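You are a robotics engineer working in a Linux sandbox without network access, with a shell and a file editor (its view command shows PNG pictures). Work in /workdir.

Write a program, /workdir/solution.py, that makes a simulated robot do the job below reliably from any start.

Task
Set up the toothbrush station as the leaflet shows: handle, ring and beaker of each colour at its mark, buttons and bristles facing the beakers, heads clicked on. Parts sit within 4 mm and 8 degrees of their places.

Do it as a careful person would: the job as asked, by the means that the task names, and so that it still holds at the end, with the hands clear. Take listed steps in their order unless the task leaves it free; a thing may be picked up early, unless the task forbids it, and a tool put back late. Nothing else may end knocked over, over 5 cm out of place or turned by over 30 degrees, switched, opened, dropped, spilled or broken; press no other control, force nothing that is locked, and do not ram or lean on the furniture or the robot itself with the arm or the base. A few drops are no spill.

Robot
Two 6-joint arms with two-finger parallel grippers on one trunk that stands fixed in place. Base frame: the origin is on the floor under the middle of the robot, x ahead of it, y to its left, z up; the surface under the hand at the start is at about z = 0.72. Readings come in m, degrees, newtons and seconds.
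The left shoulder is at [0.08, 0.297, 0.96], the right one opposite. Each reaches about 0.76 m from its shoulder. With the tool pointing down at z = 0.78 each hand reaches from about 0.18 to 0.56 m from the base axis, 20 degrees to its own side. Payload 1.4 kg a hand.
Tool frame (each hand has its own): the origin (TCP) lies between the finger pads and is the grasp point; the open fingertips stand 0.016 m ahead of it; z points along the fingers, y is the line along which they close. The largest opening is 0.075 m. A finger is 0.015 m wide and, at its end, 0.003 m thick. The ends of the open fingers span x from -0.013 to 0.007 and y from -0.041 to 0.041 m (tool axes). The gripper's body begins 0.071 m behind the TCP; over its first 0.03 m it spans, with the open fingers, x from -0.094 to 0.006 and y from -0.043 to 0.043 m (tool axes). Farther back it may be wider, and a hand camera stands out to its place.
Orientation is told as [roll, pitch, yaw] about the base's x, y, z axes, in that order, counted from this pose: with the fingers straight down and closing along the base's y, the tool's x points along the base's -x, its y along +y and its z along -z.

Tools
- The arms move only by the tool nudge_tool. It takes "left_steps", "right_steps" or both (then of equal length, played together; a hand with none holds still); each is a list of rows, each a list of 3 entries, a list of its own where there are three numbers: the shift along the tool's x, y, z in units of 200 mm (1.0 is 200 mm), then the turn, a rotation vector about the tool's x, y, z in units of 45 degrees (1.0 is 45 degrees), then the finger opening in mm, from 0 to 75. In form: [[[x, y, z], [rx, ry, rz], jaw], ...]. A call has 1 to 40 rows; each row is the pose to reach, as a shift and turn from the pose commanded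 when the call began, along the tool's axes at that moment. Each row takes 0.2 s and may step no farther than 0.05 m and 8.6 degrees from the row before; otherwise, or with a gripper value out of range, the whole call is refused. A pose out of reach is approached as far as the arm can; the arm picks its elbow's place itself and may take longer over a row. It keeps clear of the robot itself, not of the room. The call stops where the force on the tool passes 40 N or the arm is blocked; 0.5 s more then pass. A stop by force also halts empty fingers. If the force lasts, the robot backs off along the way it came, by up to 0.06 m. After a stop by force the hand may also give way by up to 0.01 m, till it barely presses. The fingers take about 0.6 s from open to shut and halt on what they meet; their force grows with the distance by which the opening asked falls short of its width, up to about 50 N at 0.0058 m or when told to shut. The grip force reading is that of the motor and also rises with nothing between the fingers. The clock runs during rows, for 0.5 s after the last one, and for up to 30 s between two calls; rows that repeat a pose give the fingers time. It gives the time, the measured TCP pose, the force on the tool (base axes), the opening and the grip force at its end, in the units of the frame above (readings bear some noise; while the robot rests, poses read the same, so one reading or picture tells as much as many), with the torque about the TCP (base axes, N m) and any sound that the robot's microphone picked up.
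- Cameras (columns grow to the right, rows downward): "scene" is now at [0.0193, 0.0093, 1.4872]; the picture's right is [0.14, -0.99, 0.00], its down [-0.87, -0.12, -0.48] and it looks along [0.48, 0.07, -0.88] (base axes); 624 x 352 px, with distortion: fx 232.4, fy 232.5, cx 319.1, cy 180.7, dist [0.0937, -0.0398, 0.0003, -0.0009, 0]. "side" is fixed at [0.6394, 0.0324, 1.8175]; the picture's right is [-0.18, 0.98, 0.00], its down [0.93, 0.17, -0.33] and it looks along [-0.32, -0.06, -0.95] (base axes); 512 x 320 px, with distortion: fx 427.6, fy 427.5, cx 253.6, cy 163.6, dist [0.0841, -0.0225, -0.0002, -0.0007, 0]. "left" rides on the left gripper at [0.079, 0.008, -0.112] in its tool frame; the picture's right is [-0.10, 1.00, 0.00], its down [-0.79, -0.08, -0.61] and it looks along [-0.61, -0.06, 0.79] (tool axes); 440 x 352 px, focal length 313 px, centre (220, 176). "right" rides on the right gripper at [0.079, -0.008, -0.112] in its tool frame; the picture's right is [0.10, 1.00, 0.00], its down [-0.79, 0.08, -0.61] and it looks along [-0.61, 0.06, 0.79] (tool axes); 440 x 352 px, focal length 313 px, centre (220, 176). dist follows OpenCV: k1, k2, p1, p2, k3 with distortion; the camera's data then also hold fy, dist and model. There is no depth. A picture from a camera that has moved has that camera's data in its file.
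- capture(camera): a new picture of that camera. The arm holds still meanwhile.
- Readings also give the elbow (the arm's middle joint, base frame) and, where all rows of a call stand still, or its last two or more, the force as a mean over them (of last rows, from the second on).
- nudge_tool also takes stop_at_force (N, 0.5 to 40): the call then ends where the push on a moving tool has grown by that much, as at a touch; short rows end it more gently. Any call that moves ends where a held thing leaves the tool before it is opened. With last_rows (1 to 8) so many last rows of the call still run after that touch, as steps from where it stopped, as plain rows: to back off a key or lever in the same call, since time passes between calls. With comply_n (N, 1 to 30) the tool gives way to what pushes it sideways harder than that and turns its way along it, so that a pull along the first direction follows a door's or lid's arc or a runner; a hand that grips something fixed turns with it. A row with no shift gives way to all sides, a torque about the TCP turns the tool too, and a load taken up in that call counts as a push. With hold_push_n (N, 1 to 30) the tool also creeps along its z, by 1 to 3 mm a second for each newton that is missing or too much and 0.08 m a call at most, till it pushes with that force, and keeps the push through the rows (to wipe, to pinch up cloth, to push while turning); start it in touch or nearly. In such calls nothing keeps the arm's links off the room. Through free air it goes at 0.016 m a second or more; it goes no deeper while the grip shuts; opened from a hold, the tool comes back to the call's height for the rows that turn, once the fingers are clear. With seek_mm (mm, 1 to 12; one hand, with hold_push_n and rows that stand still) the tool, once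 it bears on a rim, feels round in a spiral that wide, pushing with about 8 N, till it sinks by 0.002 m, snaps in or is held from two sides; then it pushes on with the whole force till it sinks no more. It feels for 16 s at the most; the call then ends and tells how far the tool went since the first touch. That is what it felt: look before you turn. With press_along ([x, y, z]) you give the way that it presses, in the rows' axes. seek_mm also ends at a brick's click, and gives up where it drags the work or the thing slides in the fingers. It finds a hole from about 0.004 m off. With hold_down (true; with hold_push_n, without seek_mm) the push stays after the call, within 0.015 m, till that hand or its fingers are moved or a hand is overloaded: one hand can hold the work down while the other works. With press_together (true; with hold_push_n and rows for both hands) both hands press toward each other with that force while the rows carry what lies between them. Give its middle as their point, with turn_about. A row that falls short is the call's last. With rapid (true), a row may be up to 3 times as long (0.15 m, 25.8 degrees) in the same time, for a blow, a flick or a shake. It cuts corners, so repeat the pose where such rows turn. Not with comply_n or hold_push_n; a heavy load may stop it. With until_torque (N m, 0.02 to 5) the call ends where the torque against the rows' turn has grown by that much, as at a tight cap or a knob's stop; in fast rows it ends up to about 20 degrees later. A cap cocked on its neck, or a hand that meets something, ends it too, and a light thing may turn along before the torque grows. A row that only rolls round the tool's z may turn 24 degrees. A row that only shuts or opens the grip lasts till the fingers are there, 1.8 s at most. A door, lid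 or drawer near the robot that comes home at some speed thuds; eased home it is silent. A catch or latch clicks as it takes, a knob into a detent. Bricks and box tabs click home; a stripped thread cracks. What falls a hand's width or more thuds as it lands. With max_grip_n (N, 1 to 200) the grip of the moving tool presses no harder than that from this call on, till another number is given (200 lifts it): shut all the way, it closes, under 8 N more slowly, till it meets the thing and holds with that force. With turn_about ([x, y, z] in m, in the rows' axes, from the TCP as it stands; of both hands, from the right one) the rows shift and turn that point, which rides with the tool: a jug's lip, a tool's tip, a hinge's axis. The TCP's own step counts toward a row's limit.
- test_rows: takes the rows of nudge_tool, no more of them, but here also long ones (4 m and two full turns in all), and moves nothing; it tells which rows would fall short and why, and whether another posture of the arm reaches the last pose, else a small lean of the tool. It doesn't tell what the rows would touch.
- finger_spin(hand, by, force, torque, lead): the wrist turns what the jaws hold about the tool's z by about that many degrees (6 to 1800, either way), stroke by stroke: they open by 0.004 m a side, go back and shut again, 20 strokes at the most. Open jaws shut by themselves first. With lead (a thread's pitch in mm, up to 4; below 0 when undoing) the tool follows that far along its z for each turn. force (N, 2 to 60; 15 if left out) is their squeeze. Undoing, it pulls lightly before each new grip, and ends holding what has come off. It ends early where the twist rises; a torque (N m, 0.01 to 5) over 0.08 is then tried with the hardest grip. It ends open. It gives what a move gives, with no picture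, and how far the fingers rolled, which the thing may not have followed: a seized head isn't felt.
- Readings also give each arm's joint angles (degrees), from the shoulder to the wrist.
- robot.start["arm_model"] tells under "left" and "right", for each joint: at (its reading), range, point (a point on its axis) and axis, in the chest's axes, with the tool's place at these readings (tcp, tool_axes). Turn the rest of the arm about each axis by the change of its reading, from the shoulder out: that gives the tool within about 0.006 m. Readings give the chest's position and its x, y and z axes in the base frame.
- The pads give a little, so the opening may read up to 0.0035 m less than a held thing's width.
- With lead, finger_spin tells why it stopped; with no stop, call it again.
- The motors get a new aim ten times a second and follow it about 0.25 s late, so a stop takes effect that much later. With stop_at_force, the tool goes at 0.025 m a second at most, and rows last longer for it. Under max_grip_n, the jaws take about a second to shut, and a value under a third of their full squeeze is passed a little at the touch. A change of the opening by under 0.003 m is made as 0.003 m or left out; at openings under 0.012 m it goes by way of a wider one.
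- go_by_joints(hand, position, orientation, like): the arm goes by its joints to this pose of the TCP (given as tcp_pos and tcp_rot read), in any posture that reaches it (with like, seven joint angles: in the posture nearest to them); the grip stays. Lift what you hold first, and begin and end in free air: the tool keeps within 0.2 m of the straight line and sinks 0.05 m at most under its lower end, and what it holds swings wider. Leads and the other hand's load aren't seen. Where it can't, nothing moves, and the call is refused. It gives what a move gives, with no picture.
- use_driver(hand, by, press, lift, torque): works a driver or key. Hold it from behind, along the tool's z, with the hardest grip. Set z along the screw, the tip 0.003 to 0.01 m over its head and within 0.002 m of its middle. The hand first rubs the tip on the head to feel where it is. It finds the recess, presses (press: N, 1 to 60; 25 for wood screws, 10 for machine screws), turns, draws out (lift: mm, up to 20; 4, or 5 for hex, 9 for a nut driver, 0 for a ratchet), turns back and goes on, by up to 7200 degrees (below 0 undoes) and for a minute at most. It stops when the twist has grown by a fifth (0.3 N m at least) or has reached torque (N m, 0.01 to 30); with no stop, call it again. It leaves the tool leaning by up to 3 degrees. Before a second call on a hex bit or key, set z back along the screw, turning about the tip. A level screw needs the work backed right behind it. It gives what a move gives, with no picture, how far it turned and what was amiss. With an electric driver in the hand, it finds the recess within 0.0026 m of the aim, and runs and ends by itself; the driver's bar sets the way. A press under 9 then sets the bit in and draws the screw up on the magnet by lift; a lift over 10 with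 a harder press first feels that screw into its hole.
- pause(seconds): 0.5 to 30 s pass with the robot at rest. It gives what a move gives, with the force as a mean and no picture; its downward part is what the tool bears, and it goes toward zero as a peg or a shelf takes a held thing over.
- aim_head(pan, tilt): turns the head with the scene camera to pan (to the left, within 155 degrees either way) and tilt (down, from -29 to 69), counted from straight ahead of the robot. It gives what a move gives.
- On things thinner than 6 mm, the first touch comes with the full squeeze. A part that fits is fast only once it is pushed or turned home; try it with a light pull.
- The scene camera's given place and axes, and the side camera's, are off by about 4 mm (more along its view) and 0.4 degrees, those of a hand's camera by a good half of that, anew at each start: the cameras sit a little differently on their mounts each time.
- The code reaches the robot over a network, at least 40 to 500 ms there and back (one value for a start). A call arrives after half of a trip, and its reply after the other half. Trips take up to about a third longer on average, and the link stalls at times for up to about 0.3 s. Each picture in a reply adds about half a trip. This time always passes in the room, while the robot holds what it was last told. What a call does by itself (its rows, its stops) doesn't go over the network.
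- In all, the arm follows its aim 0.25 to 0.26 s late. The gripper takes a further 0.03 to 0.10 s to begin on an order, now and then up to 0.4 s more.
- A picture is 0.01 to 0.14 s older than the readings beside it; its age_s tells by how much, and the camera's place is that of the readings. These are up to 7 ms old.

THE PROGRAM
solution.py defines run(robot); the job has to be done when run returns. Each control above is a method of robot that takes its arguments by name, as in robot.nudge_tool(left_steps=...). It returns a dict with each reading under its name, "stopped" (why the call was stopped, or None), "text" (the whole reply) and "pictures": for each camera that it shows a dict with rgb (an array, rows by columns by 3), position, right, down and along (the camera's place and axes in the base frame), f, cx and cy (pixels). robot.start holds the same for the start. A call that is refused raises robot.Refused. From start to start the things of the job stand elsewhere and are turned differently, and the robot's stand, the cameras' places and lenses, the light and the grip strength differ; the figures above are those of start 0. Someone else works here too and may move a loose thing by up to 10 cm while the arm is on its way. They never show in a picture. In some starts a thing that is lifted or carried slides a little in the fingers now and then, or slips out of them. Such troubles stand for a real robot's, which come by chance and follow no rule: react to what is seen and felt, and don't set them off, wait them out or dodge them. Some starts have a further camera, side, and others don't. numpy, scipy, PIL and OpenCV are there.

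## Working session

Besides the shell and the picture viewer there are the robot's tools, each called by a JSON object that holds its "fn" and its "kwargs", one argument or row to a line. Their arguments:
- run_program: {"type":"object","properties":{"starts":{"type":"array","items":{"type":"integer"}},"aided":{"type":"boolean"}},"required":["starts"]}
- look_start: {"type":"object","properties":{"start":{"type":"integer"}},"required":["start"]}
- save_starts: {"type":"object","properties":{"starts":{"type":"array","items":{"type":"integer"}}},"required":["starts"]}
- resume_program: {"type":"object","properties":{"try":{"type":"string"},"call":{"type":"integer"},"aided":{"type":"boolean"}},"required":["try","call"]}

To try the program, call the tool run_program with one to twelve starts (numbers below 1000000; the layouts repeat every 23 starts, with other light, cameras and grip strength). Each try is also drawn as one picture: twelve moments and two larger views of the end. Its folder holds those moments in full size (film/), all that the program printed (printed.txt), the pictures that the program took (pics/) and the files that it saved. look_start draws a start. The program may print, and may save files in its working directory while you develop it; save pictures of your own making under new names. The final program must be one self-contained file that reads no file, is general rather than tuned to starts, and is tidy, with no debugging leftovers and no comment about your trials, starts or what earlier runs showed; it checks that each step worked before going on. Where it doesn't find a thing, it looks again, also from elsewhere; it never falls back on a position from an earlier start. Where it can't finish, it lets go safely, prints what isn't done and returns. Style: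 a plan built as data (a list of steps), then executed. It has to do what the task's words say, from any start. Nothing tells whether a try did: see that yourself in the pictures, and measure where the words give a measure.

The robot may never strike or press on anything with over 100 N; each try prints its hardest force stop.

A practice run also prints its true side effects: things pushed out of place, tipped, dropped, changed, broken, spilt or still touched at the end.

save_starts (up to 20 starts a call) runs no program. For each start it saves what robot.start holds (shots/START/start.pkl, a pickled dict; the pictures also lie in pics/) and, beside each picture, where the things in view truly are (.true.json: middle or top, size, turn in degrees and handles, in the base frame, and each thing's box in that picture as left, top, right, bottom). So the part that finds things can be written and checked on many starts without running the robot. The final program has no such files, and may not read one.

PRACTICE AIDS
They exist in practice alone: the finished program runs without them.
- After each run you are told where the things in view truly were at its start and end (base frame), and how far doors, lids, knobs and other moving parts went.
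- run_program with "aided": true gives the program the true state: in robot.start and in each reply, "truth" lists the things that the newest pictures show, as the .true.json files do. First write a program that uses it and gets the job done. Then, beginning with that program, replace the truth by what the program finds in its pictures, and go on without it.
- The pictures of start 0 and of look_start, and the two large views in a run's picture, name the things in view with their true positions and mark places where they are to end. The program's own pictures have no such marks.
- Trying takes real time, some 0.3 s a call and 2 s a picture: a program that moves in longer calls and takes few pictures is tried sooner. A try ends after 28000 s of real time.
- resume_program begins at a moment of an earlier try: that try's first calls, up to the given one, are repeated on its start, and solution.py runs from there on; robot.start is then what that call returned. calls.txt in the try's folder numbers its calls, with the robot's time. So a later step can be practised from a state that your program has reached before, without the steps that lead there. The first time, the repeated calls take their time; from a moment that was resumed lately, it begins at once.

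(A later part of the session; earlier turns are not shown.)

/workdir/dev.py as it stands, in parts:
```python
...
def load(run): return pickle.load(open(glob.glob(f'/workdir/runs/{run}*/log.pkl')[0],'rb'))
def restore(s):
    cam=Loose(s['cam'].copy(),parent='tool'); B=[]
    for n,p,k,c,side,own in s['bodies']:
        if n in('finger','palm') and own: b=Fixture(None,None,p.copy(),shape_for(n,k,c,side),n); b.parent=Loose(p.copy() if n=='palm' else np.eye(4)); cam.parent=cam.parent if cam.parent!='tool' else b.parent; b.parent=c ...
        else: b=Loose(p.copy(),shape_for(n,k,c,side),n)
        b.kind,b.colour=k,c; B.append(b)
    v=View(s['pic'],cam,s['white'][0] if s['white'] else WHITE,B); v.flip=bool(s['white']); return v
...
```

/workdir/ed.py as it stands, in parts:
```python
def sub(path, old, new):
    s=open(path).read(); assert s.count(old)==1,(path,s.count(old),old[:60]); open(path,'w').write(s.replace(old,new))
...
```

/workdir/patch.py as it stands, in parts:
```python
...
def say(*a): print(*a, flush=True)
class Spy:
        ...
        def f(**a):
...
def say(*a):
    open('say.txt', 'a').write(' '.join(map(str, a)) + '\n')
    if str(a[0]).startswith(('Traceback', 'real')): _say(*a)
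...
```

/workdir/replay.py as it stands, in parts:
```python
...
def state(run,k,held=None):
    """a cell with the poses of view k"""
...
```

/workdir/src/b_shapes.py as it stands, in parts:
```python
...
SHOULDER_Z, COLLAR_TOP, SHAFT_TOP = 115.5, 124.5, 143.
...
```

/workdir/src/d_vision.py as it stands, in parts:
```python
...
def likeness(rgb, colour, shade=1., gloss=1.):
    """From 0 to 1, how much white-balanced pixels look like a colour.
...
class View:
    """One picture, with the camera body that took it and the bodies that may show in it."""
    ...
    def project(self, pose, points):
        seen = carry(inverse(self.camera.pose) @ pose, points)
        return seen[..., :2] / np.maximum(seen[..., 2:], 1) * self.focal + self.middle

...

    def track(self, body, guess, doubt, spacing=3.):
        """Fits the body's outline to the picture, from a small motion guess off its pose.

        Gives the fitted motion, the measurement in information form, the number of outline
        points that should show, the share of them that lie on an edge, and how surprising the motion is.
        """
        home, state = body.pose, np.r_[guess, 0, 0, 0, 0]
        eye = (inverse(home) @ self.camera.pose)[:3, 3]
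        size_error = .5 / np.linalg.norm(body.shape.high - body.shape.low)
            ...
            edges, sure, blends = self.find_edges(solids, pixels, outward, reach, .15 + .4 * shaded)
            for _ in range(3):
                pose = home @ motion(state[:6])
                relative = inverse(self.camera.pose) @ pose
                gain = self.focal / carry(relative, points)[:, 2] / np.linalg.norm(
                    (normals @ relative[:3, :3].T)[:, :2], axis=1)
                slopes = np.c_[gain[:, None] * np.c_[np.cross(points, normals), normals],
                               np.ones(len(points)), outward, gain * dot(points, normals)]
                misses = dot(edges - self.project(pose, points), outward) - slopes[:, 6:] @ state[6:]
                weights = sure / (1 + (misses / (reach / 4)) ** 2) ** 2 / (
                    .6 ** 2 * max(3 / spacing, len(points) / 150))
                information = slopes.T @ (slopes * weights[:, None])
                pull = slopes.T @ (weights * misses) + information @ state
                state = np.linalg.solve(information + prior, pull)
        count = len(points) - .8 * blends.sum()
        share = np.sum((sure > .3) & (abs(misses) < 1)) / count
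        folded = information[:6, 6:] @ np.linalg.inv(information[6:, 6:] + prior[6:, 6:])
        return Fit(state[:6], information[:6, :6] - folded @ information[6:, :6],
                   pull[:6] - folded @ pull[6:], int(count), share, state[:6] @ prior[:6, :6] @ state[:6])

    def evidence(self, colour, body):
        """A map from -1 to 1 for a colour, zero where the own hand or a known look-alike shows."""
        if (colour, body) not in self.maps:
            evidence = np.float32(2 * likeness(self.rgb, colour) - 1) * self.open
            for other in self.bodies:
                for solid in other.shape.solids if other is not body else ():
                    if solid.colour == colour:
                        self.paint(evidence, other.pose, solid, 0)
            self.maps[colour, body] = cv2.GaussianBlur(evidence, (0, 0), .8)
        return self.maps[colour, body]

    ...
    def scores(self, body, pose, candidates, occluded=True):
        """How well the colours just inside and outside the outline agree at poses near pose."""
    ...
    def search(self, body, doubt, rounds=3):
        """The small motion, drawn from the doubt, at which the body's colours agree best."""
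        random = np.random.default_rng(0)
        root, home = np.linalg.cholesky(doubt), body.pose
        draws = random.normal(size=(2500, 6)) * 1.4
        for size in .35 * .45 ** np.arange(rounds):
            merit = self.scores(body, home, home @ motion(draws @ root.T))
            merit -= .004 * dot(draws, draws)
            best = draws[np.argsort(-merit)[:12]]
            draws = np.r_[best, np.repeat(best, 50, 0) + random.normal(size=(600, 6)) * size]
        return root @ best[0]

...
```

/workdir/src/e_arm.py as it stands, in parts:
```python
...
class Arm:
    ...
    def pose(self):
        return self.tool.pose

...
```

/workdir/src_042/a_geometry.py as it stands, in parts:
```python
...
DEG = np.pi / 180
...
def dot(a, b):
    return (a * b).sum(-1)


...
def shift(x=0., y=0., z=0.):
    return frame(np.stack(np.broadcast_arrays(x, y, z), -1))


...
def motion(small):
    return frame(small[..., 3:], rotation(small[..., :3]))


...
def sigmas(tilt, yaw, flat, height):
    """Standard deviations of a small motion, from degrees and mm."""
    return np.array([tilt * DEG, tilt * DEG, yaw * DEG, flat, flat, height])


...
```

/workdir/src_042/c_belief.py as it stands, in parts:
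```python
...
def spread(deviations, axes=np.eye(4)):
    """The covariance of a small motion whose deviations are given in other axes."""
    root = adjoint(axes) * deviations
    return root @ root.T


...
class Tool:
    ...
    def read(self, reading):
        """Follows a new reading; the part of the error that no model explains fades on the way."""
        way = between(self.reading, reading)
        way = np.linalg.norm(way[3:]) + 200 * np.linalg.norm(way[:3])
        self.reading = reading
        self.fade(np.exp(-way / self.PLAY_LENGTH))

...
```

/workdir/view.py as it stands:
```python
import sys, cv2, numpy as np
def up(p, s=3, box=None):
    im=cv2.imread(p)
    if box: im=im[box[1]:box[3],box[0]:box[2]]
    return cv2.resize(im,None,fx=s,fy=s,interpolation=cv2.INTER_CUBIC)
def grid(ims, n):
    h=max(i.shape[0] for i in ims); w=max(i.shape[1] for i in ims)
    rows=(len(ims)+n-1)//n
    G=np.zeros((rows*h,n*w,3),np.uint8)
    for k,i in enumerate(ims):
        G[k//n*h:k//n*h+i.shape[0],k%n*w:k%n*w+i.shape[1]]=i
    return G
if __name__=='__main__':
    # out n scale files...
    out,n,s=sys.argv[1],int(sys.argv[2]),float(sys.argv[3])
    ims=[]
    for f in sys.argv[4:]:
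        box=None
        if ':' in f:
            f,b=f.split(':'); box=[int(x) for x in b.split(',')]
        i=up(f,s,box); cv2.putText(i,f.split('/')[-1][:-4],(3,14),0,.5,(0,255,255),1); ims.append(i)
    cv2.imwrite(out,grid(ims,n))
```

View /workdir/v/a.png

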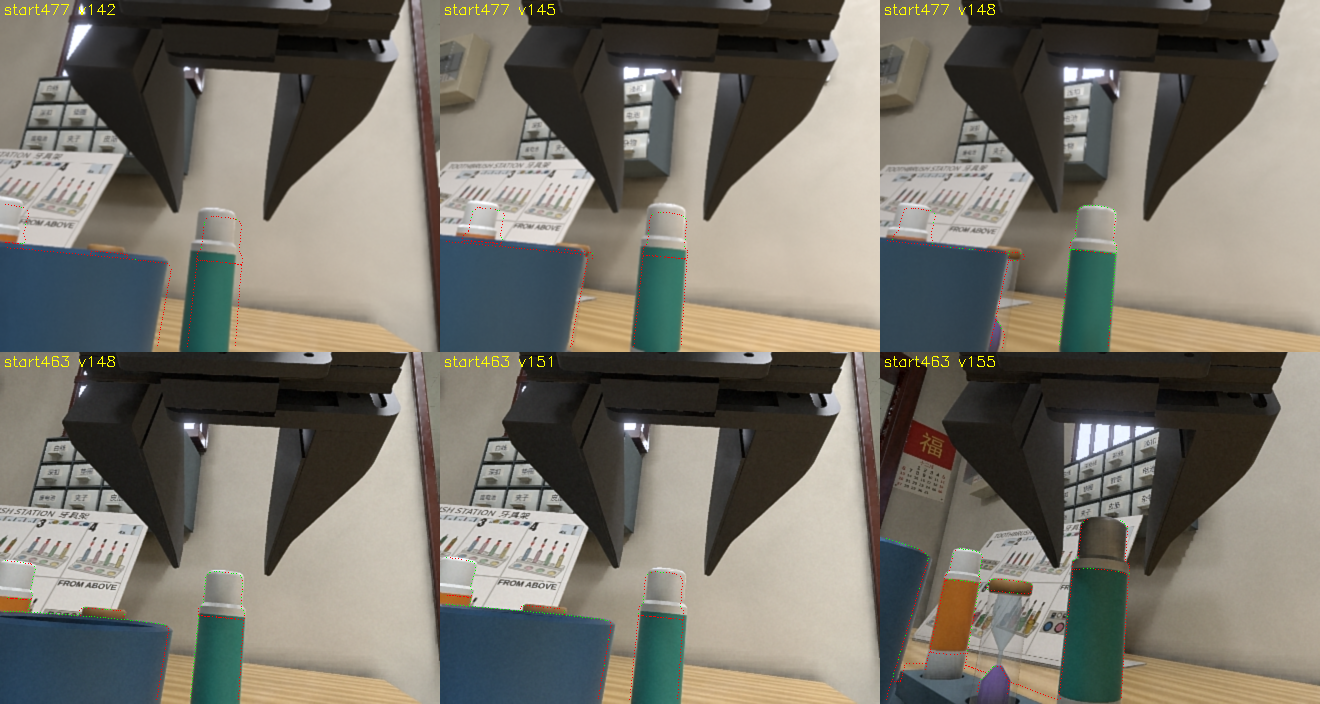

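```bash
cd /workdir; sed -n 1,94p src/d_vision.py; cat dev.py | head -70; grep -n "dispenser_shape" -A12 src/b_shapes.py | head -30
```

```text
# ---------------------------------------------------------------------------- vision

# hue and its tolerance, the range of saturation, and the range of brightness as a share of white
COLOURS = {
    'blue': (210, 14, .42, 1.1, .12, 2), 'pink': (340, 22, .19, 1.1, .14, 2),
    'green': (137, 28, .21, 1.1, .12, 2), 'yellow': (51, 9, .3, 1.1, .16, 2),
    'mint': (173, 13, .40, 1.1, .14, 2), 'orange': (26, 7, .62, 1.1, .2, 2),
    'sand': (264, 28, .16, 1.1, .14, 2), 'cork': (32, 9, .28, .68, .22, 2),
    'wood': (35, 10, .27, .66, .25, 2), 'white': (0, 999, -.1, .17, .36, 2),
    'dark': (0, 999, -.1, .45, -.1, .45), 'hole': (0, 999, -.1, .3, -.1, 2),
    'tray': (204, 22, .14, .5, .1, 2),
}
NEUTRAL = ('white', 'dark', 'hole', 'cork')
WHITE = np.array([205., 202., 195.])
LOOK_GAP = 1.6


def likeness(rgb, colour, shade=1., gloss=1.):
    """From 0 to 1, how much white-balanced pixels look like a colour.

    A shade below 1 lets darker pixels pass, and a gloss below 1 paler ones.
    """
    hue, tolerance, pale, vivid, dim, bright = COLOURS[colour]
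    tolerance, pale = tolerance / gloss ** .5, pale * gloss if pale > 0 else pale
    hsv = cv2.cvtColor(np.float32(rgb).reshape(-1, 1, 3), cv2.COLOR_RGB2HSV).reshape(rgb.shape)
    tolerance = tolerance * (1 + 1.5 * ramp(hsv[..., 2], .25, .05))
    return (ramp(abs(wrap(hsv[..., 0] - hue)), 1.3 * tolerance, .7 * tolerance)
            * ramp(hsv[..., 1], pale - .05, pale + .05) * ramp(hsv[..., 1], vivid + .05, vivid - .05)
            * ramp(hsv[..., 2] / shade, dim - .05, dim + .05) * ramp(hsv[..., 2], bright + .05, bright - .05))


def pick_pixels(image, pixels, border=cv2.BORDER_CONSTANT):
    flat = np.float32(pixels).reshape(-1, 2)
    padded = np.zeros((-(-len(flat) // 1024) * 1024 + 1024, 2), np.float32)
    padded[:len(flat)] = flat
    values = cv2.remap(image, padded.reshape(-1, 1024, 2), None, cv2.INTER_LINEAR, borderMode=border)
    return values.reshape((-1,) + image.shape[2:])[:len(flat)].reshape(
        pixels.shape[:-1] + image.shape[2:])


def picture_pose(picture):
    axes = np.array([picture['right'], picture['down'], picture['along']]).T
    return frame(np.array(picture['position']) * 1000, Rotation.from_matrix(axes).as_matrix())


def first_hits(eye, rays, poses):
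    """The first piece that each ray meets, its body and its distance; poses maps the bodies."""
    depth = np.full(len(rays), np.inf)
    pieces, owners = np.full(len(rays), None), np.full(len(rays), None)
    for body, pose in poses.items():
        local_eye, local_rays = (eye - pose[:3, 3]) @ pose[:3, :3], rays @ pose[:3, :3]
        for solid in body.shape.solids:
            toward = solid.centre - local_eye
            tangent = toward @ toward - solid.radius ** 2
            near = np.nonzero(local_rays @ toward > (np.sqrt(tangent) if tangent > 0 else -np.inf))[0]
            if len(near) and not solid.window:
                entry = solid.entry(local_eye, local_rays[near])
                nearer = entry < depth[near]
                hit = near[nearer]
                depth[hit], pieces[hit], owners[hit] = entry[nearer], solid, body
    return pieces, owners, depth


class View:
    """One picture, with the camera body that took it and the bodies that may show in it."""

    def __init__(self, picture, camera, white, bodies):
        rgb = picture['rgb']
        self.focal, self.middle = picture['f'], np.array([picture['cx'], picture['cy']]) - .5
        if 'dist' in picture:
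            lens = np.array([[self.focal, 0, self.middle[0]], [0, self.focal, self.middle[1]],
                             [0, 0, 1]])
            rgb = cv2.undistort(rgb, lens, np.array(picture['dist']))
        self.rgb = cv2.GaussianBlur(np.float32(rgb / white), (0, 0), .6)
        self.size = np.array(rgb.shape[1::-1])
        self.camera, self.bodies, self.maps = camera, bodies, {}
        self.open = np.ones(rgb.shape[:2], np.float32)
        for body in bodies:
            if isinstance(body, Fixture) and camera.parent and body.parent is camera.parent:
                for solid in body.shape.solids:
                    self.paint(self.open, body.pose, solid, 0)

    def frozen(self):
        """This view for use after its camera has moved on."""
        view = copy.copy(self)
        view.camera, view.maps = Fixture(None, None, self.camera.pose), {}
        return view

    def project(self, pose, points):
        seen = carry(inverse(self.camera.pose) @ pose, points)
        return seen[..., :2] / np.maximum(seen[..., 2:], 1) * self.focal + self.middle

    def rays(self, pixels):
        rays = np.c_[(pixels - self.middle) / self.focal, np.ones(len(pixels))]
import pickle,glob,sys,json,time,copy
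exec(''.join(open(f).read() for f in sorted(glob.glob('/workdir/src/[a-z]_*.py'))))
from view import grid as tiles
from scipy.spatial import cKDTree
np.set_printoptions(precision=2,suppress=True,linewidth=190)
class Loose:
    sunk=-np.inf
    def __init__(s,pose,shape=None,name='',parent=None): s.pose,s.shape,s.name,s.parent=pose,shape,name,parent
_sh={}
def shape_for(name,kind,colour,side):
    k=(name,tuple(side))
    if k not in _sh:
        _sh[k]={'base':base_shape,'handle':lambda:handle_shape(colour),'ring':lambda:ring_shape(colour),'beaker':lambda:beaker_shape(colour),'dispenser':lambda:dispenser_shape(colour),'timer':lambda:timer_shape(0),'head':lambda:head_shape(0),
          'tray':lambda:tray_shape(int(colour=='right')),'finger':lambda:finger_shape(side[0]),'palm':lambda:palm_shape(side[0])}[kind or name]()
    return _sh[k]
def load(run): return pickle.load(open(glob.glob(f'/workdir/runs/{run}*/log.pkl')[0],'rb'))
def restore(s):
    cam=Loose(s['cam'].copy(),parent='tool'); B=[]
    for n,p,k,c,side,own in s['bodies']:
        if n in('finger','palm') and own: b=Fixture(None,None,p.copy(),shape_for(n,k,c,side),n); b.parent=Loose(p.copy() if n=='palm' else np.eye(4)); cam.parent=cam.parent if cam.parent!='tool' else b.parent; b.parent=cam.parent
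        else: b=Loose(p.copy(),shape_for(n,k,c,side),n)
        b.kind,b.colour=k,c; B.append(b)
    v=View(s['pic'],cam,s['white'][0] if s['white'] else WHITE,B); v.flip=bool(s['white']); return v
def overlay(view,bodies=None,s=2,box=None,label='',wire=False):
    im=cv2.resize(np.uint8(np.clip(view.rgb*215,0,255))[...,::-1],None,fx=s,fy=s,interpolation=cv2.INTER_CUBIC)
    for b in view.bodies if bodies is None else bodies:
        if all(x.colour is None for x in b.shape.solids):
            if wire:
                for x in b.shape.solids:
                    if (carry(inverse(view.camera.pose)@b.pose,x.points)[:,2]>15).all(): cv2.polylines(im,[cv2.convexHull(np.int32((view.project(b.pose,x.points)+.5)*s))],True,(255,255,0),1)
            continue
        P,N,S,px,o=view.outline(b,b.pose)
        if not len(P): continue
        e,sure,_=view.find_edges(S,px,o,2.5)
        for p,q,w in zip(px,e,sure):
            c=np.int32((p+.5)*s); im[c[1]-(s>2):c[1]+1+(s>1),c[0]-(s>2):c[0]+1+(s>1)]=(0,0,255) if w<.3 or np.linalg.norm(p-q)>1 else (0,255,0)
    if box is not None: im=im[max(0,box[1])*s:box[3]*s,max(0,box[0])*s:box[2]*s]
    if view.flip: im=im[::-1,::-1]
    im=np.ascontiguousarray(im); cv2.putText(im,label,(3,14),0,.5,(0,255,255),1); return im
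def around(view,b,w=50,h=None):
    c=np.int32(view.project(b.pose,b.shape.centre[None])[0]); h=h or w; return c[0]-w,c[1]-h,c[0]+w,c[1]+h
def fitdims(items,build,D,free,iters=7,loose=sigmas(1,2,1.5,1.5),sig=1.5,dil=.15,keep=False):
    D=dict(D); homes=[b.pose.copy() for v,b in items]
    for it in range(iters):
        A=np.eye(len(free))/sig**2; g=np.zeros(len(free)); cache={}; shares=[]; rms=[]
        for (v,b),home in zip(items,homes):
            if b.colour not in cache: cache[b.colour]=[build(b.colour,D)]+[build(b.colour,{**D,k:D[k]+.05}) for k in free]
            shapes=cache[b.colour]; b.shape=shapes[0]; g0=np.zeros(6)
            if keep: g0=between(home,b.pose); b.pose=home
            f=v.track(b,g0,np.diag(loose**2)); shares.append(f.share)
            if f.count<15: continue
            b.pose=b.pose@motion(f.small)
            P,N,S,px,o=v.outline(b,b.pose,2.); e,sure,_=v.find_edges(S,px,o,3.5 if it<3 else 2.); r=dot(e-px,o)
            idx=np.array([shapes[0].solids.index(s) for s in S]); res=[]
            for sh in shapes:
                Pc,Nc,Sc=v.contour(Loose(b.pose,sh),b.pose,.5); ic=np.array([sh.solids.index(s) for s in Sc]); pc=v.project(b.pose,Pc)
                oc=unit((Nc@(inverse(v.camera.pose)@b.pose)[:3,:3].T)[:,:2])
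                _,j=cKDTree(np.c_[pc,ic*1e3,oc*3]).query(np.c_[px,idx*1e3,o*3]); res.append(dot(pc[j]-px,oc[j]))
            JD=np.clip((np.array(res[1:])-res[0]).T/.05,-6,6)
            rel=inverse(v.camera.pose)@b.pose; gain=v.focal/carry(rel,P)[:,2]/np.linalg.norm((N@rel[:3,:3].T)[:,:2],axis=1)
            J=np.c_[gain[:,None]*np.c_[np.cross(P,N),N],np.ones(len(P))]; w=sure/(1+(r/(1.5 if it<3 else .6))**2)/.5**2
            H=np.linalg.inv(J.T@(J*w[:,None])+np.diag(1/np.r_[loose,dil]**2)); B=J.T@(JD*w[:,None])
            A+=JD.T@(JD*w[:,None])-B.T@H@B; g+=JD.T@(w*r)-B.T@H@(J.T@(w*r))
            if (sure>.3).any(): rms.append(np.median(abs(r[sure>.3])))
        d=np.linalg.solve(A,g)
        for k,x in zip(free,d): D[k]+=x
    sd=np.sqrt(np.diag(np.linalg.inv(A)))
    print(' '.join(f'{k}={D[k]:.2f}±{s:.2f}' for k,s in zip(free,sd)),'| share',np.round(np.mean(shares),2),'med',np.round(np.mean(rms),2),len(items))
    return D
def gather(runs,kind,far=260,least=30,share=.45,racks=False,wide=sigmas(1,8,4,2),when=lambda s:True):
136:def dispenser_shape(colour):
137-    return Shape([Solid('white', lathe([(0, 13), (32, 13)])),
138-                  Solid(colour, lathe([(32, 12.7), (83.5, 12.7)])),
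139-                  Solid('white', lathe([(83.5, 13), (87.8, 13), (89.8, 10.9)])),
140-                  Solid('white', lathe([(89.8, 10.9), (106, 10.9), (108, 8.9)]))])
141-
142-
143-def timer_shape(_):
144-    return Shape([Solid('cork', lathe([(0, 13), (5.7, 13)])),
145-                  Solid('sand', lathe([(7.7, 6.8), (14, 8.45), (26, 7.9), (33.5, 2)])),
146-                  Solid('cork', lathe([(76.3, 13), (81, 13), (82, 12)]))])
147-
148-
```

```bash
cd /workdir; cat > t63.py <<'EOF'
from dev import *
ims=[]
for run,ks in (('044_start477',(142,145,148,149)),('044_start463',(148,151,154,155))):
    L=load(run)
    for k in ks:
        v=restore(L['views'][k]); b=[b for b in v.bodies if b.name=='mint dispenser'][0]
        c=np.int32(v.project(b.pose,np.array([[0,0,60.]]))[0]); c=np.clip(c,6,[430,345])
        p=v.rgb[c[1]-4:c[1]+4,c[0]-3:c[0]+3]
        hsv=cv2.cvtColor(np.float32(p),cv2.COLOR_RGB2HSV).reshape(-1,3)
        print(run,k,np.median(hsv,0),likeness(p,'mint').mean(), L['views'][k]['white'])
        for name,doubt in (('small',spread(sigmas(.7,1,1.5,1.5))),('mid',spread(sigmas(1,2,3,3))),('big',spread(sigmas(1.2,12,6.5,3)))):
            g=v.search(b,doubt); f=v.track(b,g,doubt); print('   ',name,g[3:],g[:3]/DEG,f.count,round(f.share,2),round(f.surprise,1),f.small[3:],f.small[:3]/DEG, v.scores(b,b.pose,np.array([b.pose@motion(g)])))
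        im=np.uint8(np.dstack([likeness(v.rgb,'mint'),likeness(v.rgb,'white'),likeness(v.rgb,'mint')*0])*255)[::-1,::-1]
        ims.append(np.ascontiguousarray(im))
cv2.imwrite('v/a.png',tiles(ims,4))
EOF
rm -f v/a.png; python3 t63.py
```

```text
044_start477 142 [167.87   0.54   0.5 ] 1.0 [array([208.63, 206.23, 191.59])]
    small [-3.44  2.86  4.25] [-0.32 -0.75 -0.08] 134 0.9 14.5 [-3.59 -0.7   4.33] [ 0.23 -0.18  0.07] [0.62]
    mid [-4.24  5.3   4.6 ] [-0.24 -0.31 -0.59] 134 0.99 5.6 [-3.6  -0.9   4.78] [ 1.22 -0.05 -0.45] [0.65]
    big [-4.16  8.4   4.34] [ -0.61  -0.9  -11.36] 136 0.32 3.7 [-4.77  0.27  4.89] [ 0.76  0.17 -2.23] [0.67]
044_start477 145 [168.63   0.55   0.52] 1.0 [array([208.63, 206.23, 191.59])]
    small [-1.65  0.99  4.59] [ 0.61  0.05 -0.99] 137 0.91 11.1 [-0.24 -2.13  4.05] [ 0.92  0.17 -0.  ] [0.62]
    mid [-2.39  3.26  4.71] [ 0.9   0.   -1.44] 138 1.0 5.4 [-0.01 -2.72  4.5 ] [ 1.46  0.4  -0.07] [0.64]
    big [-2.14  4.47  4.49] [ 1.85 -0.   -8.78] 144 0.34 4.6 [ 0.14 -2.76  4.74] [1.59 0.29 4.12] [0.66]
044_start477 148 [167.64   0.55   0.46] 1.0 [array([208.63, 206.23, 191.59])]
    small [-0.05  3.21  0.3 ] [ 0.06 -0.13  0.49] 137 0.99 0.8 [0.59 0.19 0.4 ] [ 0.5  -0.11 -0.14] [0.66]
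    mid [-0.65  8.07  0.54] [-0.51 -0.27 -0.74] 138 0.99 0.6 [0.51 0.91 0.42] [ 0.62 -0.1  -0.55] [0.69]
    big [1.27 4.34 0.54] [ 0.95 -1.59 18.44] 138 0.5 0.8 [-0.81  3.2   0.54] [ 0.74  0.05 -4.36] [0.72]
044_start477 149 [162.43   0.53   0.32] 0.7830916 [array([208.63, 206.23, 191.59])]
    small [-0.18 -0.05 -0.02] [-0.09  1.7  -0.17] 172 0.68 0.8 [-0.46  1.25 -0.24] [-0.08 -0.02 -0.03] [-0.14]
    mid [-0.09 -0.56 -0.06] [-0.16  1.76  0.53] 173 0.69 0.4 [-0.61  1.64 -0.31] [ 0.05  0.05 -0.12] [-0.14]
    big [-0.03 -1.59 -0.05] [-0.65  1.64 -3.92] 168 0.68 0.3 [-0.56  1.5  -0.37] [-0.08  0.01  5.12] [-0.14]
044_start463 148 [170.4    0.59   0.45] 1.0 [array([212.8 , 209.3 , 196.75])]
    small [-0.55  2.81  0.75] [-0.57 -0.12  0.36] 129 0.99 1.2 [ 0.71 -0.53  1.09] [-0.37 -0.08 -0.17] [0.59]
    mid [-1.8   5.2   0.87] [-0.92  0.15  0.92] 129 0.99 0.6 [ 0.85 -0.92  1.2 ] [-0.44 -0.1  -0.48] [0.62]
    big [-3.65 10.16  0.79] [-1.85 -0.12 -1.7 ] 129 0.99 1.1 [0.15 0.94 1.24] [ 0.69  0.25 -9.09] [0.64]
044_start463 151 [170.69   0.59   0.48] 1.0 [array([212.8 , 209.3 , 196.75])]
    small [0.98 2.1  1.94] [-0.39 -0.07  0.02] 127 0.98 3.9 [ 1.41 -1.27  2.13] [-0.17  0.28  0.26] [0.65]
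    mid [-0.37  5.76  2.13] [-0.35  0.37  1.53] 129 0.99 1.8 [ 1.71 -2.32  2.35] [-0.26  0.24  0.71] [0.66]
    big [0.34 5.56 2.08] [-1.62 -0.62 -5.06] 116 0.4 1.2 [2.9  2.78 2.55] [ 0.25  0.34 -0.9 ] [0.67]
044_start463 154 [162.44   0.49   0.4 ] 0.79410267 [array([212.8 , 209.3 , 196.75])]
    small [-0.65  0.41  0.07] [-0.1  -0.11 -0.38] 132 0.9 0.1 [-0.34  0.12  0.25] [-0.03  0.09  0.03] [0.51]
    mid [-2.28  1.41 -0.03] [-0.06  0.16 -1.05] 131 0.89 0.0 [-0.3   0.08  0.23] [-0.02  0.11  0.02] [0.52]
    big [-6.42  2.17  0.02] [ -1.06   1.25 -12.27] 128 0.71 1.0 [-5.52  2.95  0.31] [0.14 0.26 0.13] [0.55]
044_start463 155 [154.63   0.48   0.32] 0.017529322 [array([212.8 , 209.3 , 196.75])]
    small [ 0.12 -0.21  0.09] [-0.33  1.2   0.21] 140 0.51 0.9 [ 0.55 -1.08  0.05] [0.06 0.34 0.03] [-0.14]
    mid [ 0.59 -0.88  0.39] [-0.92  0.74 -0.89] 131 0.53 3.7 [ 4.17 -2.95 -0.56] [0.27 0.82 0.1 ] [-0.14]
    big [ 0.55 -1.02  0.15] [-0.56  1.56 -3.87] 134 0.51 1.8 [ 6.81 -4.65 -0.86] [ 0.1   0.27 -0.01] [-0.14]
```

View /workdir/v/a.png

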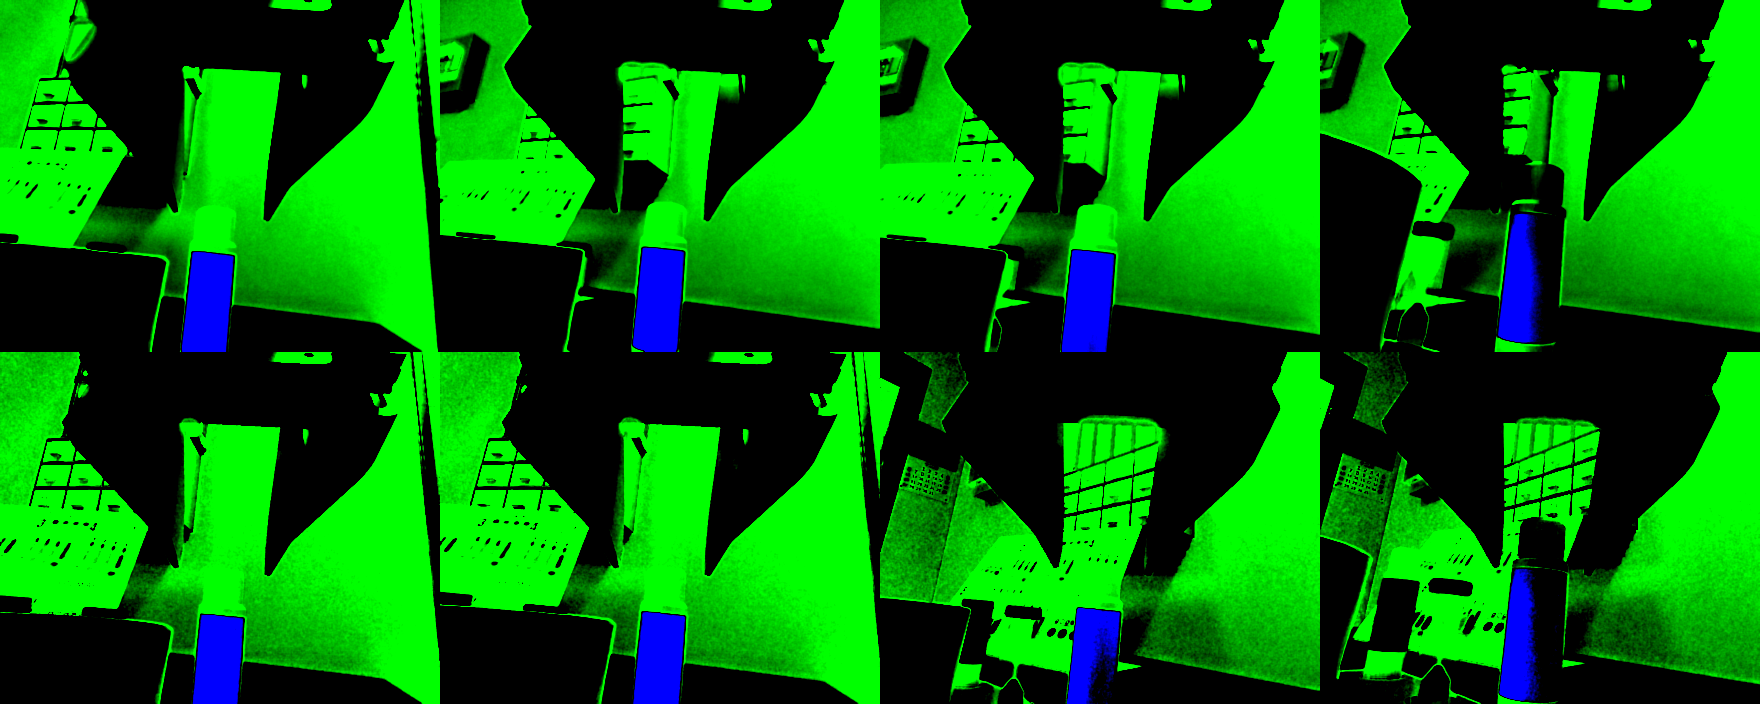

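```bash
cd /workdir; cat > t64.py <<'EOF'
from dev import *
import dev,inspect,textwrap
src=open('src/d_vision.py').read(); a=src.index('    def track'); b=src.index('    def evidence')
code=textwrap.dedent(src[a:b]).replace("            state = np.linalg.solve(information + prior, pull)\n","            state = np.linalg.solve(information + prior, pull)\n            print(reach,state[:3]/DEG,state[3:],np.mean(abs(misses)<1).round(2),abs(slopes[:,2]).mean().round(2))\n")
exec(code,dev.__dict__); View.track=dev.track
L=load('044_start477'); v=restore(L['views'][142]); b=[b for b in v.bodies if b.name=='mint dispenser'][0]
doubt=spread(sigmas(1.2,12,6.5,3)); g=v.search(b,doubt); f=v.track(b,g,doubt)
EOF
python3 t64.py; grep -n "def motion" -A8 src/a_geometry.py; grep -n "def lathe" -A8 src/b_shapes.py
```

```text
5.0 [-0.15 -0.66 20.31] [-2.91  5.72  4.48  0.25  0.    0.    0.  ] 0.22 0.91
5.0 [ 0.5  -0.7  10.35] [-2.29  6.31  4.83  0.14 -0.    0.    0.  ] 0.21 1.1
5.0 [ 1.17 -0.17  1.59] [-3.08  7.46  5.04  0.08 -0.    0.    0.  ] 0.53 1.01
3.5 [0.82 0.18 4.72] [-3.94  5.83  5.1  -0.19 -0.    0.    0.  ] 0.35 0.94
3.5 [0.96 0.08 4.78] [-3.87  4.79  5.07 -0.16 -0.    0.    0.  ] 0.64 0.94
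3.5 [1.13 0.05 3.64] [-3.87  3.3   5.02 -0.09 -0.    0.    0.  ] 0.62 0.95
2.5 [1.18 0.05 9.33] [-3.98  1.46  4.95 -0.09 -0.    0.    0.  ] 0.66 0.82
2.5 [ 1.37  0.02 15.97] [-4.05  1.13  4.9  -0.02 -0.    0.    0.  ] 0.99 0.83
2.5 [ 1.48  0.   24.74] [-4.11  0.73  4.87  0.04 -0.    0.    0.  ] 0.96 0.84
2.0 [ 0.82  0.07 12.59] [-4.1   0.87  4.88  0.18 -0.    0.    0.  ] 0.98 1.0
2.0 [0.47 0.19 1.56] [-4.5   0.27  4.87  0.27  0.    0.    0.  ] 0.94 1.02
2.0 [ 0.76  0.17 -2.23] [-4.77  0.27  4.89  0.14  0.    0.    0.  ] 0.32 1.09
71:def motion(small):
72-    return frame(small[..., 3:], rotation(small[..., :3]))
73-
74-
75-def inverse(pose):
76-    axes = np.swapaxes(pose[..., :3, :3], -1, -2)
77-    return frame(-(axes @ pose[..., :3, 3:])[..., 0], axes)
78-
79-
55:def lathe(levels, x=0., y=0.):
56-    """Corner points of a round body, from (height, radius) pairs."""
57-    angles = (np.arange(32) + .5) * np.pi / 16
58-    return np.array([(x + r * np.cos(a), y + r * np.sin(a), z) for z, r in levels for a in angles])
59-
60-
61-def box(xs, ys, zs):
62-    return grid(xs, ys, zs)
63-
```

```bash
cd /workdir; cp -r src src_044; grep -n "has_front" src/*.py | cut -c1-150; sed -n '/^class Body/,/^class Tool/p' src/c_belief.py; cat ed.py
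```

```text
src/f_cell.py:40:        self.has_front = kind in ('base', 'handle', 'head')
src/g_work.py:72:    groups = [[k] for k in range(len(yaws))] if part.has_front else [list(range(len(yaws)))]
src/g_work.py:106:        return (pose if part.has_front else pose @ turn(facing - heading(pose))) @ local
src/g_work.py:353:            or part.has_front and abs(heading(offset)) > 15)
src/g_work.py:397:        spin = 0 if self.part.has_front else self.facing - heading(pose @ hand @ FINGERS_DOWN)
src/g_work.py:522:            part.assume(self.holder, seat_of(self.cell, part) @ turn(0 if part.has_front else heading(part.local)),
class Body:
    """A rigid body whose pose is estimated relative to a parent (None is the room)."""

    known, sunk = True, -np.inf

    def __init__(self, belief, parent, local, deviations, shape=None, name=''):
        self.belief, self.parent, self.local, self.shape, self.name = (belief, parent, local,
                                                                       shape, name)
        self.slot = belief.claim(self, deviations)

    @property
    def pose(self):
        return self.parent.pose @ self.local if self.parent else self.local

    def correct(self, change):
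        self.local = self.local @ motion(change)

    def sensitivity(self):
        """How the filter's errors move this body, as twists in the room's axes."""
        twists = self.parent.sensitivity() if self.parent else np.zeros((6, len(self.belief.error)))
        twists[:, self.slot] += adjoint(self.pose)
        return twists

    def against(self, other):
        """How the filter's errors move this body relative to another, in its own axes."""
        twists = self.sensitivity() - (other.sensitivity() if other else 0)
        return adjoint(inverse(self.pose)) @ twists

    def doubt(self, other):
        sensitivity = self.against(other)
        return sensitivity @ self.belief.covariance @ sensitivity.T

    def loosen(self, doubt):
        """Allows for an unknown motion with this covariance."""
        self.belief.covariance[self.slot, self.slot] += doubt

    def attach(self, parent):
        """Lets the body move with another parent from now on."""
        change = np.eye(len(self.belief.error))
        change[self.slot] = self.against(parent)
        self.belief.covariance = change @ self.belief.covariance @ change.T
        self.local = inverse(parent.pose) @ self.pose if parent else self.pose
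        self.parent = parent

    def restart(self, parent, local, doubt):
        """Forgets what was known about the body."""
        self.parent, self.local = parent, local
        self.belief.covariance[self.slot], self.belief.covariance[:, self.slot] = 0, 0
        self.loosen(doubt)

    def assume(self, other, pose, deviations):
        """Takes in that the body is at pose; axes with an infinite deviation stay free."""
        information = np.diag(1 / np.square(deviations))
        self.belief.fuse(self.against(other), information, information @ between(self.pose, pose))


class Tool:
def sub(path, old, new):
    s=open(path).read(); assert s.count(old)==1,(path,s.count(old),old[:60]); open(path,'w').write(s.replace(old,new))
def cut(path, a, b, new):
    s=open(path).read(); i=s.index(a); j=s.index(b,i) if b else len(s); open(path,'w').write(s[:i]+new+s[j:])
A,B,C,D,E,F,G,H,I=['/workdir/src/'+n+'.py' for n in 'a_geometry b_shapes c_belief d_vision e_arm f_cell g_work h_base i_plan'.split()]
```

```bash
cd /workdir; cat > e1.py <<'EOF'
from ed import *
sub(C,"    known, sunk = True, -np.inf\n","    known, has_front, sunk = True, True, -np.inf\n")
sub(F,"self.has_front = kind in ('base', 'handle', 'head')","self.has_front = kind in ('base', 'tray', 'handle', 'head')")
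sub(D,"                misses = dot(edges - self.project(pose, points), outward)","                slopes[:, 2] *= body.has_front\n                misses = dot(edges - self.project(pose, points), outward)")
sub(D,"        draws = random.normal(size=(2500, 6)) * 1.4\n","        root[2] *= body.has_front\n        draws = random.normal(size=(2500, 6)) * 1.4\n")
sub('dev.py',"class Loose:\n    sunk=-np.inf\n","class Loose:\n    sunk=-np.inf; has_front=True\n")
EOF
python3 e1.py; cat > t65.py <<'EOF'
from dev import *
import collections
rng=np.random.default_rng(0); R=collections.defaultdict(list); H=[]
for run in sorted(glob.glob('runs/044*')):
    L=load(run[5:]); 
    for k,s in enumerate(L['views']):
        if not s['white'] or rng.random()>.22: continue
        v=restore(s)
        for b in v.bodies:
            if b.kind in('ring','dispenser','timer','beaker') and b.name in s['note'] and np.linalg.norm(b.pose[:3,3]-v.camera.pose[:3,3])<330:
                if b.pose[2,3]<730 and b.kind in('dispenser','timer'): b.sunk=22
                doubt=spread(sigmas(1.2,20,6.5,3)); home=b.pose.copy(); b.pose=home@shift(*rng.normal(size=3)*[2,2,1]); r=[]
                for front in(True,False):
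                    b.has_front=front; f=v.track(b,v.search(b,doubt),doubt); r+=[f.count,f.share,np.linalg.norm((b.pose@motion(f.small)-home)[:3,3])]
                b.pose=home
                if min(r[0],r[3])>=18: R[b.kind].append(r)
for k,r in R.items():
    r=np.array(r); print(k,len(r),'share',r[:,1].mean().round(3),r[:,4].mean().round(3),'miss',(r[:,1]<.6).sum(),(r[:,4]<.6).sum(),'err med',np.median(r[:,2]).round(2),np.median(r[:,5]).round(2),'p90',np.quantile(r[:,2],.9).round(2),np.quantile(r[:,5],.9).round(2))
EOF
time python3 t65.py
```

```text
ring 61 share 0.82 0.897 miss 11 2 err med 1.56 1.65 p90 3.2 3.5
dispenser 49 share 0.54 0.876 miss 28 3 err med 2.09 2.13 p90 7.34 7.42
timer 20 share 0.895 0.87 miss 0 1 err med 0.54 0.71 p90 2.92 4.15
beaker 69 share 0.765 0.769 miss 11 11 err med 1.29 1.2 p90 6.96 4.87
real	0m25.425s
user	0m23.441s
sys	0m1.509s
```

```bash
cd /workdir; grep -n "def ring_shape" -A8 src/b_shapes.py; grep -n "def handle_shape" -A14 src/b_shapes.py; grep -nE "^[A-Z_, ]+ = " src/b_shapes.py | head -20; cat > t66.py <<'EOF'
from dev import *
import collections
R=collections.defaultdict(list)
for run in sorted(glob.glob('runs/044*')):
    L=load(run[5:]); txt=open(run+'/say.txt').read().split('\n')
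    import re
    # observer views: first of a ring step (bare) and the one before "left" (ringed)
    title=''; first=True; last=None
    for l in txt:
        if l.startswith('=='): title=l; first=True
        m=re.match(r' #\d+ v(\d+) ([LR])',l)
        if 'ring' not in title: continue
        cases=[]
        if m: last=int(m[1]),m[2]
        if m and m[2]=='R' and first: cases=[('bare',last)]; first=False
        if l.strip().startswith('left'): cases=[('ringed',last)]
        for case,(k,cam) in cases:
            col=title.split()[4]; v=restore(L['views'][k]); h=[b for b in v.bodies if b.name==col+' handle'][0]; b=[b for b in v.bodies if b.name==col+' ring'][0]
            b.has_front=False; b.pose=h.pose@shift(z=SHOULDER_Z); doubt=spread(sigmas(4,1,1,2))
            f=v.track(b,np.zeros(6),doubt,3.); p=b.pose@motion(f.small)
            R[case+cam].append((f.count,f.share,f.surprise,f.small[5],v.scores(b,b.pose,b.pose[None])[0],v.scores(b,p,p[None])[0],np.linalg.norm(b.pose[:3,3]-v.camera.pose[:3,3])))
for k,r in R.items():
    r=np.array(r); print(k,len(r)); print(np.quantile(r,[0,.1,.5,.9,1],axis=0))
EOF
python3 t66.py; for d in runs/044*; do awk '/^==/{if(t~/ring/&&n)printf "%d ",n; t=$0;n=0} /peck/{n++} END{print ""}' $d/say.txt; done | tr '\n' '|'
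```

```text
124:def ring_shape(colour):
125-    return Shape([Solid(colour, lathe([(0, 8.9), (.6, 9.5), (7.4, 9.5), (RING_HEIGHT, 8.9)]))])
126-
127-
128-def head_shape(_):
129-    neck, brush = 35.5, 47.5
130-    return Shape([Solid('white', lathe([(0, 6.85), (.6, 7.25), (6, 7.3), (14, 7.05), (24, 5.4), (neck, 3.2)])),
131-                  Solid('white', lathe([(neck, 3.2), (brush, 2.75)])),
132-                  Solid('white', np.r_[box((-5, 5), (-2, 2), (brush + 1, 69)), box((-4, 4), (-2, 2), (brush, 70))]),
115:def handle_shape(colour):
116-    button = lathe([(9.5, 5.5), (10.7, 5.5)])[:, [0, 2, 1]] * [1, -1, 1] + [0, 0, 83.6]
117-    return Shape([Solid(colour, bevelled([(0, 10.8, 8.6, 4.4), (1.5, 11.9, 9.7, 5),
118-                                          (SHOULDER_Z - 2, 11.9, 9.7, 5), (SHOULDER_Z, 10.5, 8.3, 4.5)])),
119-                  Solid('white', button),
120-                  Solid('white', lathe([(SHOULDER_Z, 5.4), (COLLAR_TOP, 5.4)])),
121-                  Solid(None, lathe([(COLLAR_TOP, 2.2), (SHAFT_TOP, 2.2)]))])
122-
123-
124-def ring_shape(colour):
125-    return Shape([Solid(colour, lathe([(0, 8.9), (.6, 9.5), (7.4, 9.5), (RING_HEIGHT, 8.9)]))])
126-
127-
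128-def head_shape(_):
129-    neck, brush = 35.5, 47.5
71:BRUSH_COLOURS = ('blue', 'pink', 'green', 'yellow')
72:MARK_X = dict(zip(BRUSH_COLOURS, (-111., -37., 37., 111.)), mint=-74., sand=0., orange=74.)
73:POCKET_Y, RECESS_Y, BLOCK_FRONT = 40., -28., 18.
74:BASE_HALF = np.array([148., 62.])
75:PLATE_TOP, BLOCK_TOP, SEAT_Z = 16., 34., 10.
76:SHOULDER_Z, COLLAR_TOP, SHAFT_TOP = 115.5, 124.5, 143.
77:RING_HEIGHT = 8.
78:TRAY_HALF, TRAY_FLOOR, LIP_TOP, LIP_WIDTH, RACK_TOP = (131., 146.), 5., 10.3, 2.5, 27.
79:RACK_Y, RACK_HALF, FREE_ROW = (90., 98.), (116., 105.), -56.
153:FINGERTIP = np.array([6.2, 0., 14.4])
bareR 48
[[  6.     0.     0.    -2.82  -0.87  -0.87 287.15]
 [  7.     0.     0.    -0.21  -0.85  -0.84 289.67]
 [  9.     0.1    0.03   0.    -0.78  -0.78 294.35]
 [ 10.     0.36   0.21   0.13  -0.59  -0.58 325.88]
 [ 12.     0.75   0.93   1.85  -0.37  -0.4  330.02]]
ringedL 47
[[ 12.     0.82   0.01  -1.05  -0.39  -0.07 183.2 ]
 [ 13.     0.92   0.05  -0.63  -0.06   0.05 183.98]
 [ 15.     1.     0.17  -0.18   0.63   0.7  187.93]
 [ 17.     1.     0.37   0.19   0.81   0.82 191.61]
 [ 18.     1.     0.68   0.55   0.85   0.88 193.23]]
2 2 6 2 |2 2 2 2 |2 6 6 2 |2 3 2 2 |2 2 2 2 |5 5 5 2 |2 5 5 2 |2 5 5 2 |2 2 2 2 |2 2 2 2 |2 5 2 2 |2 5 2 2 |
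```

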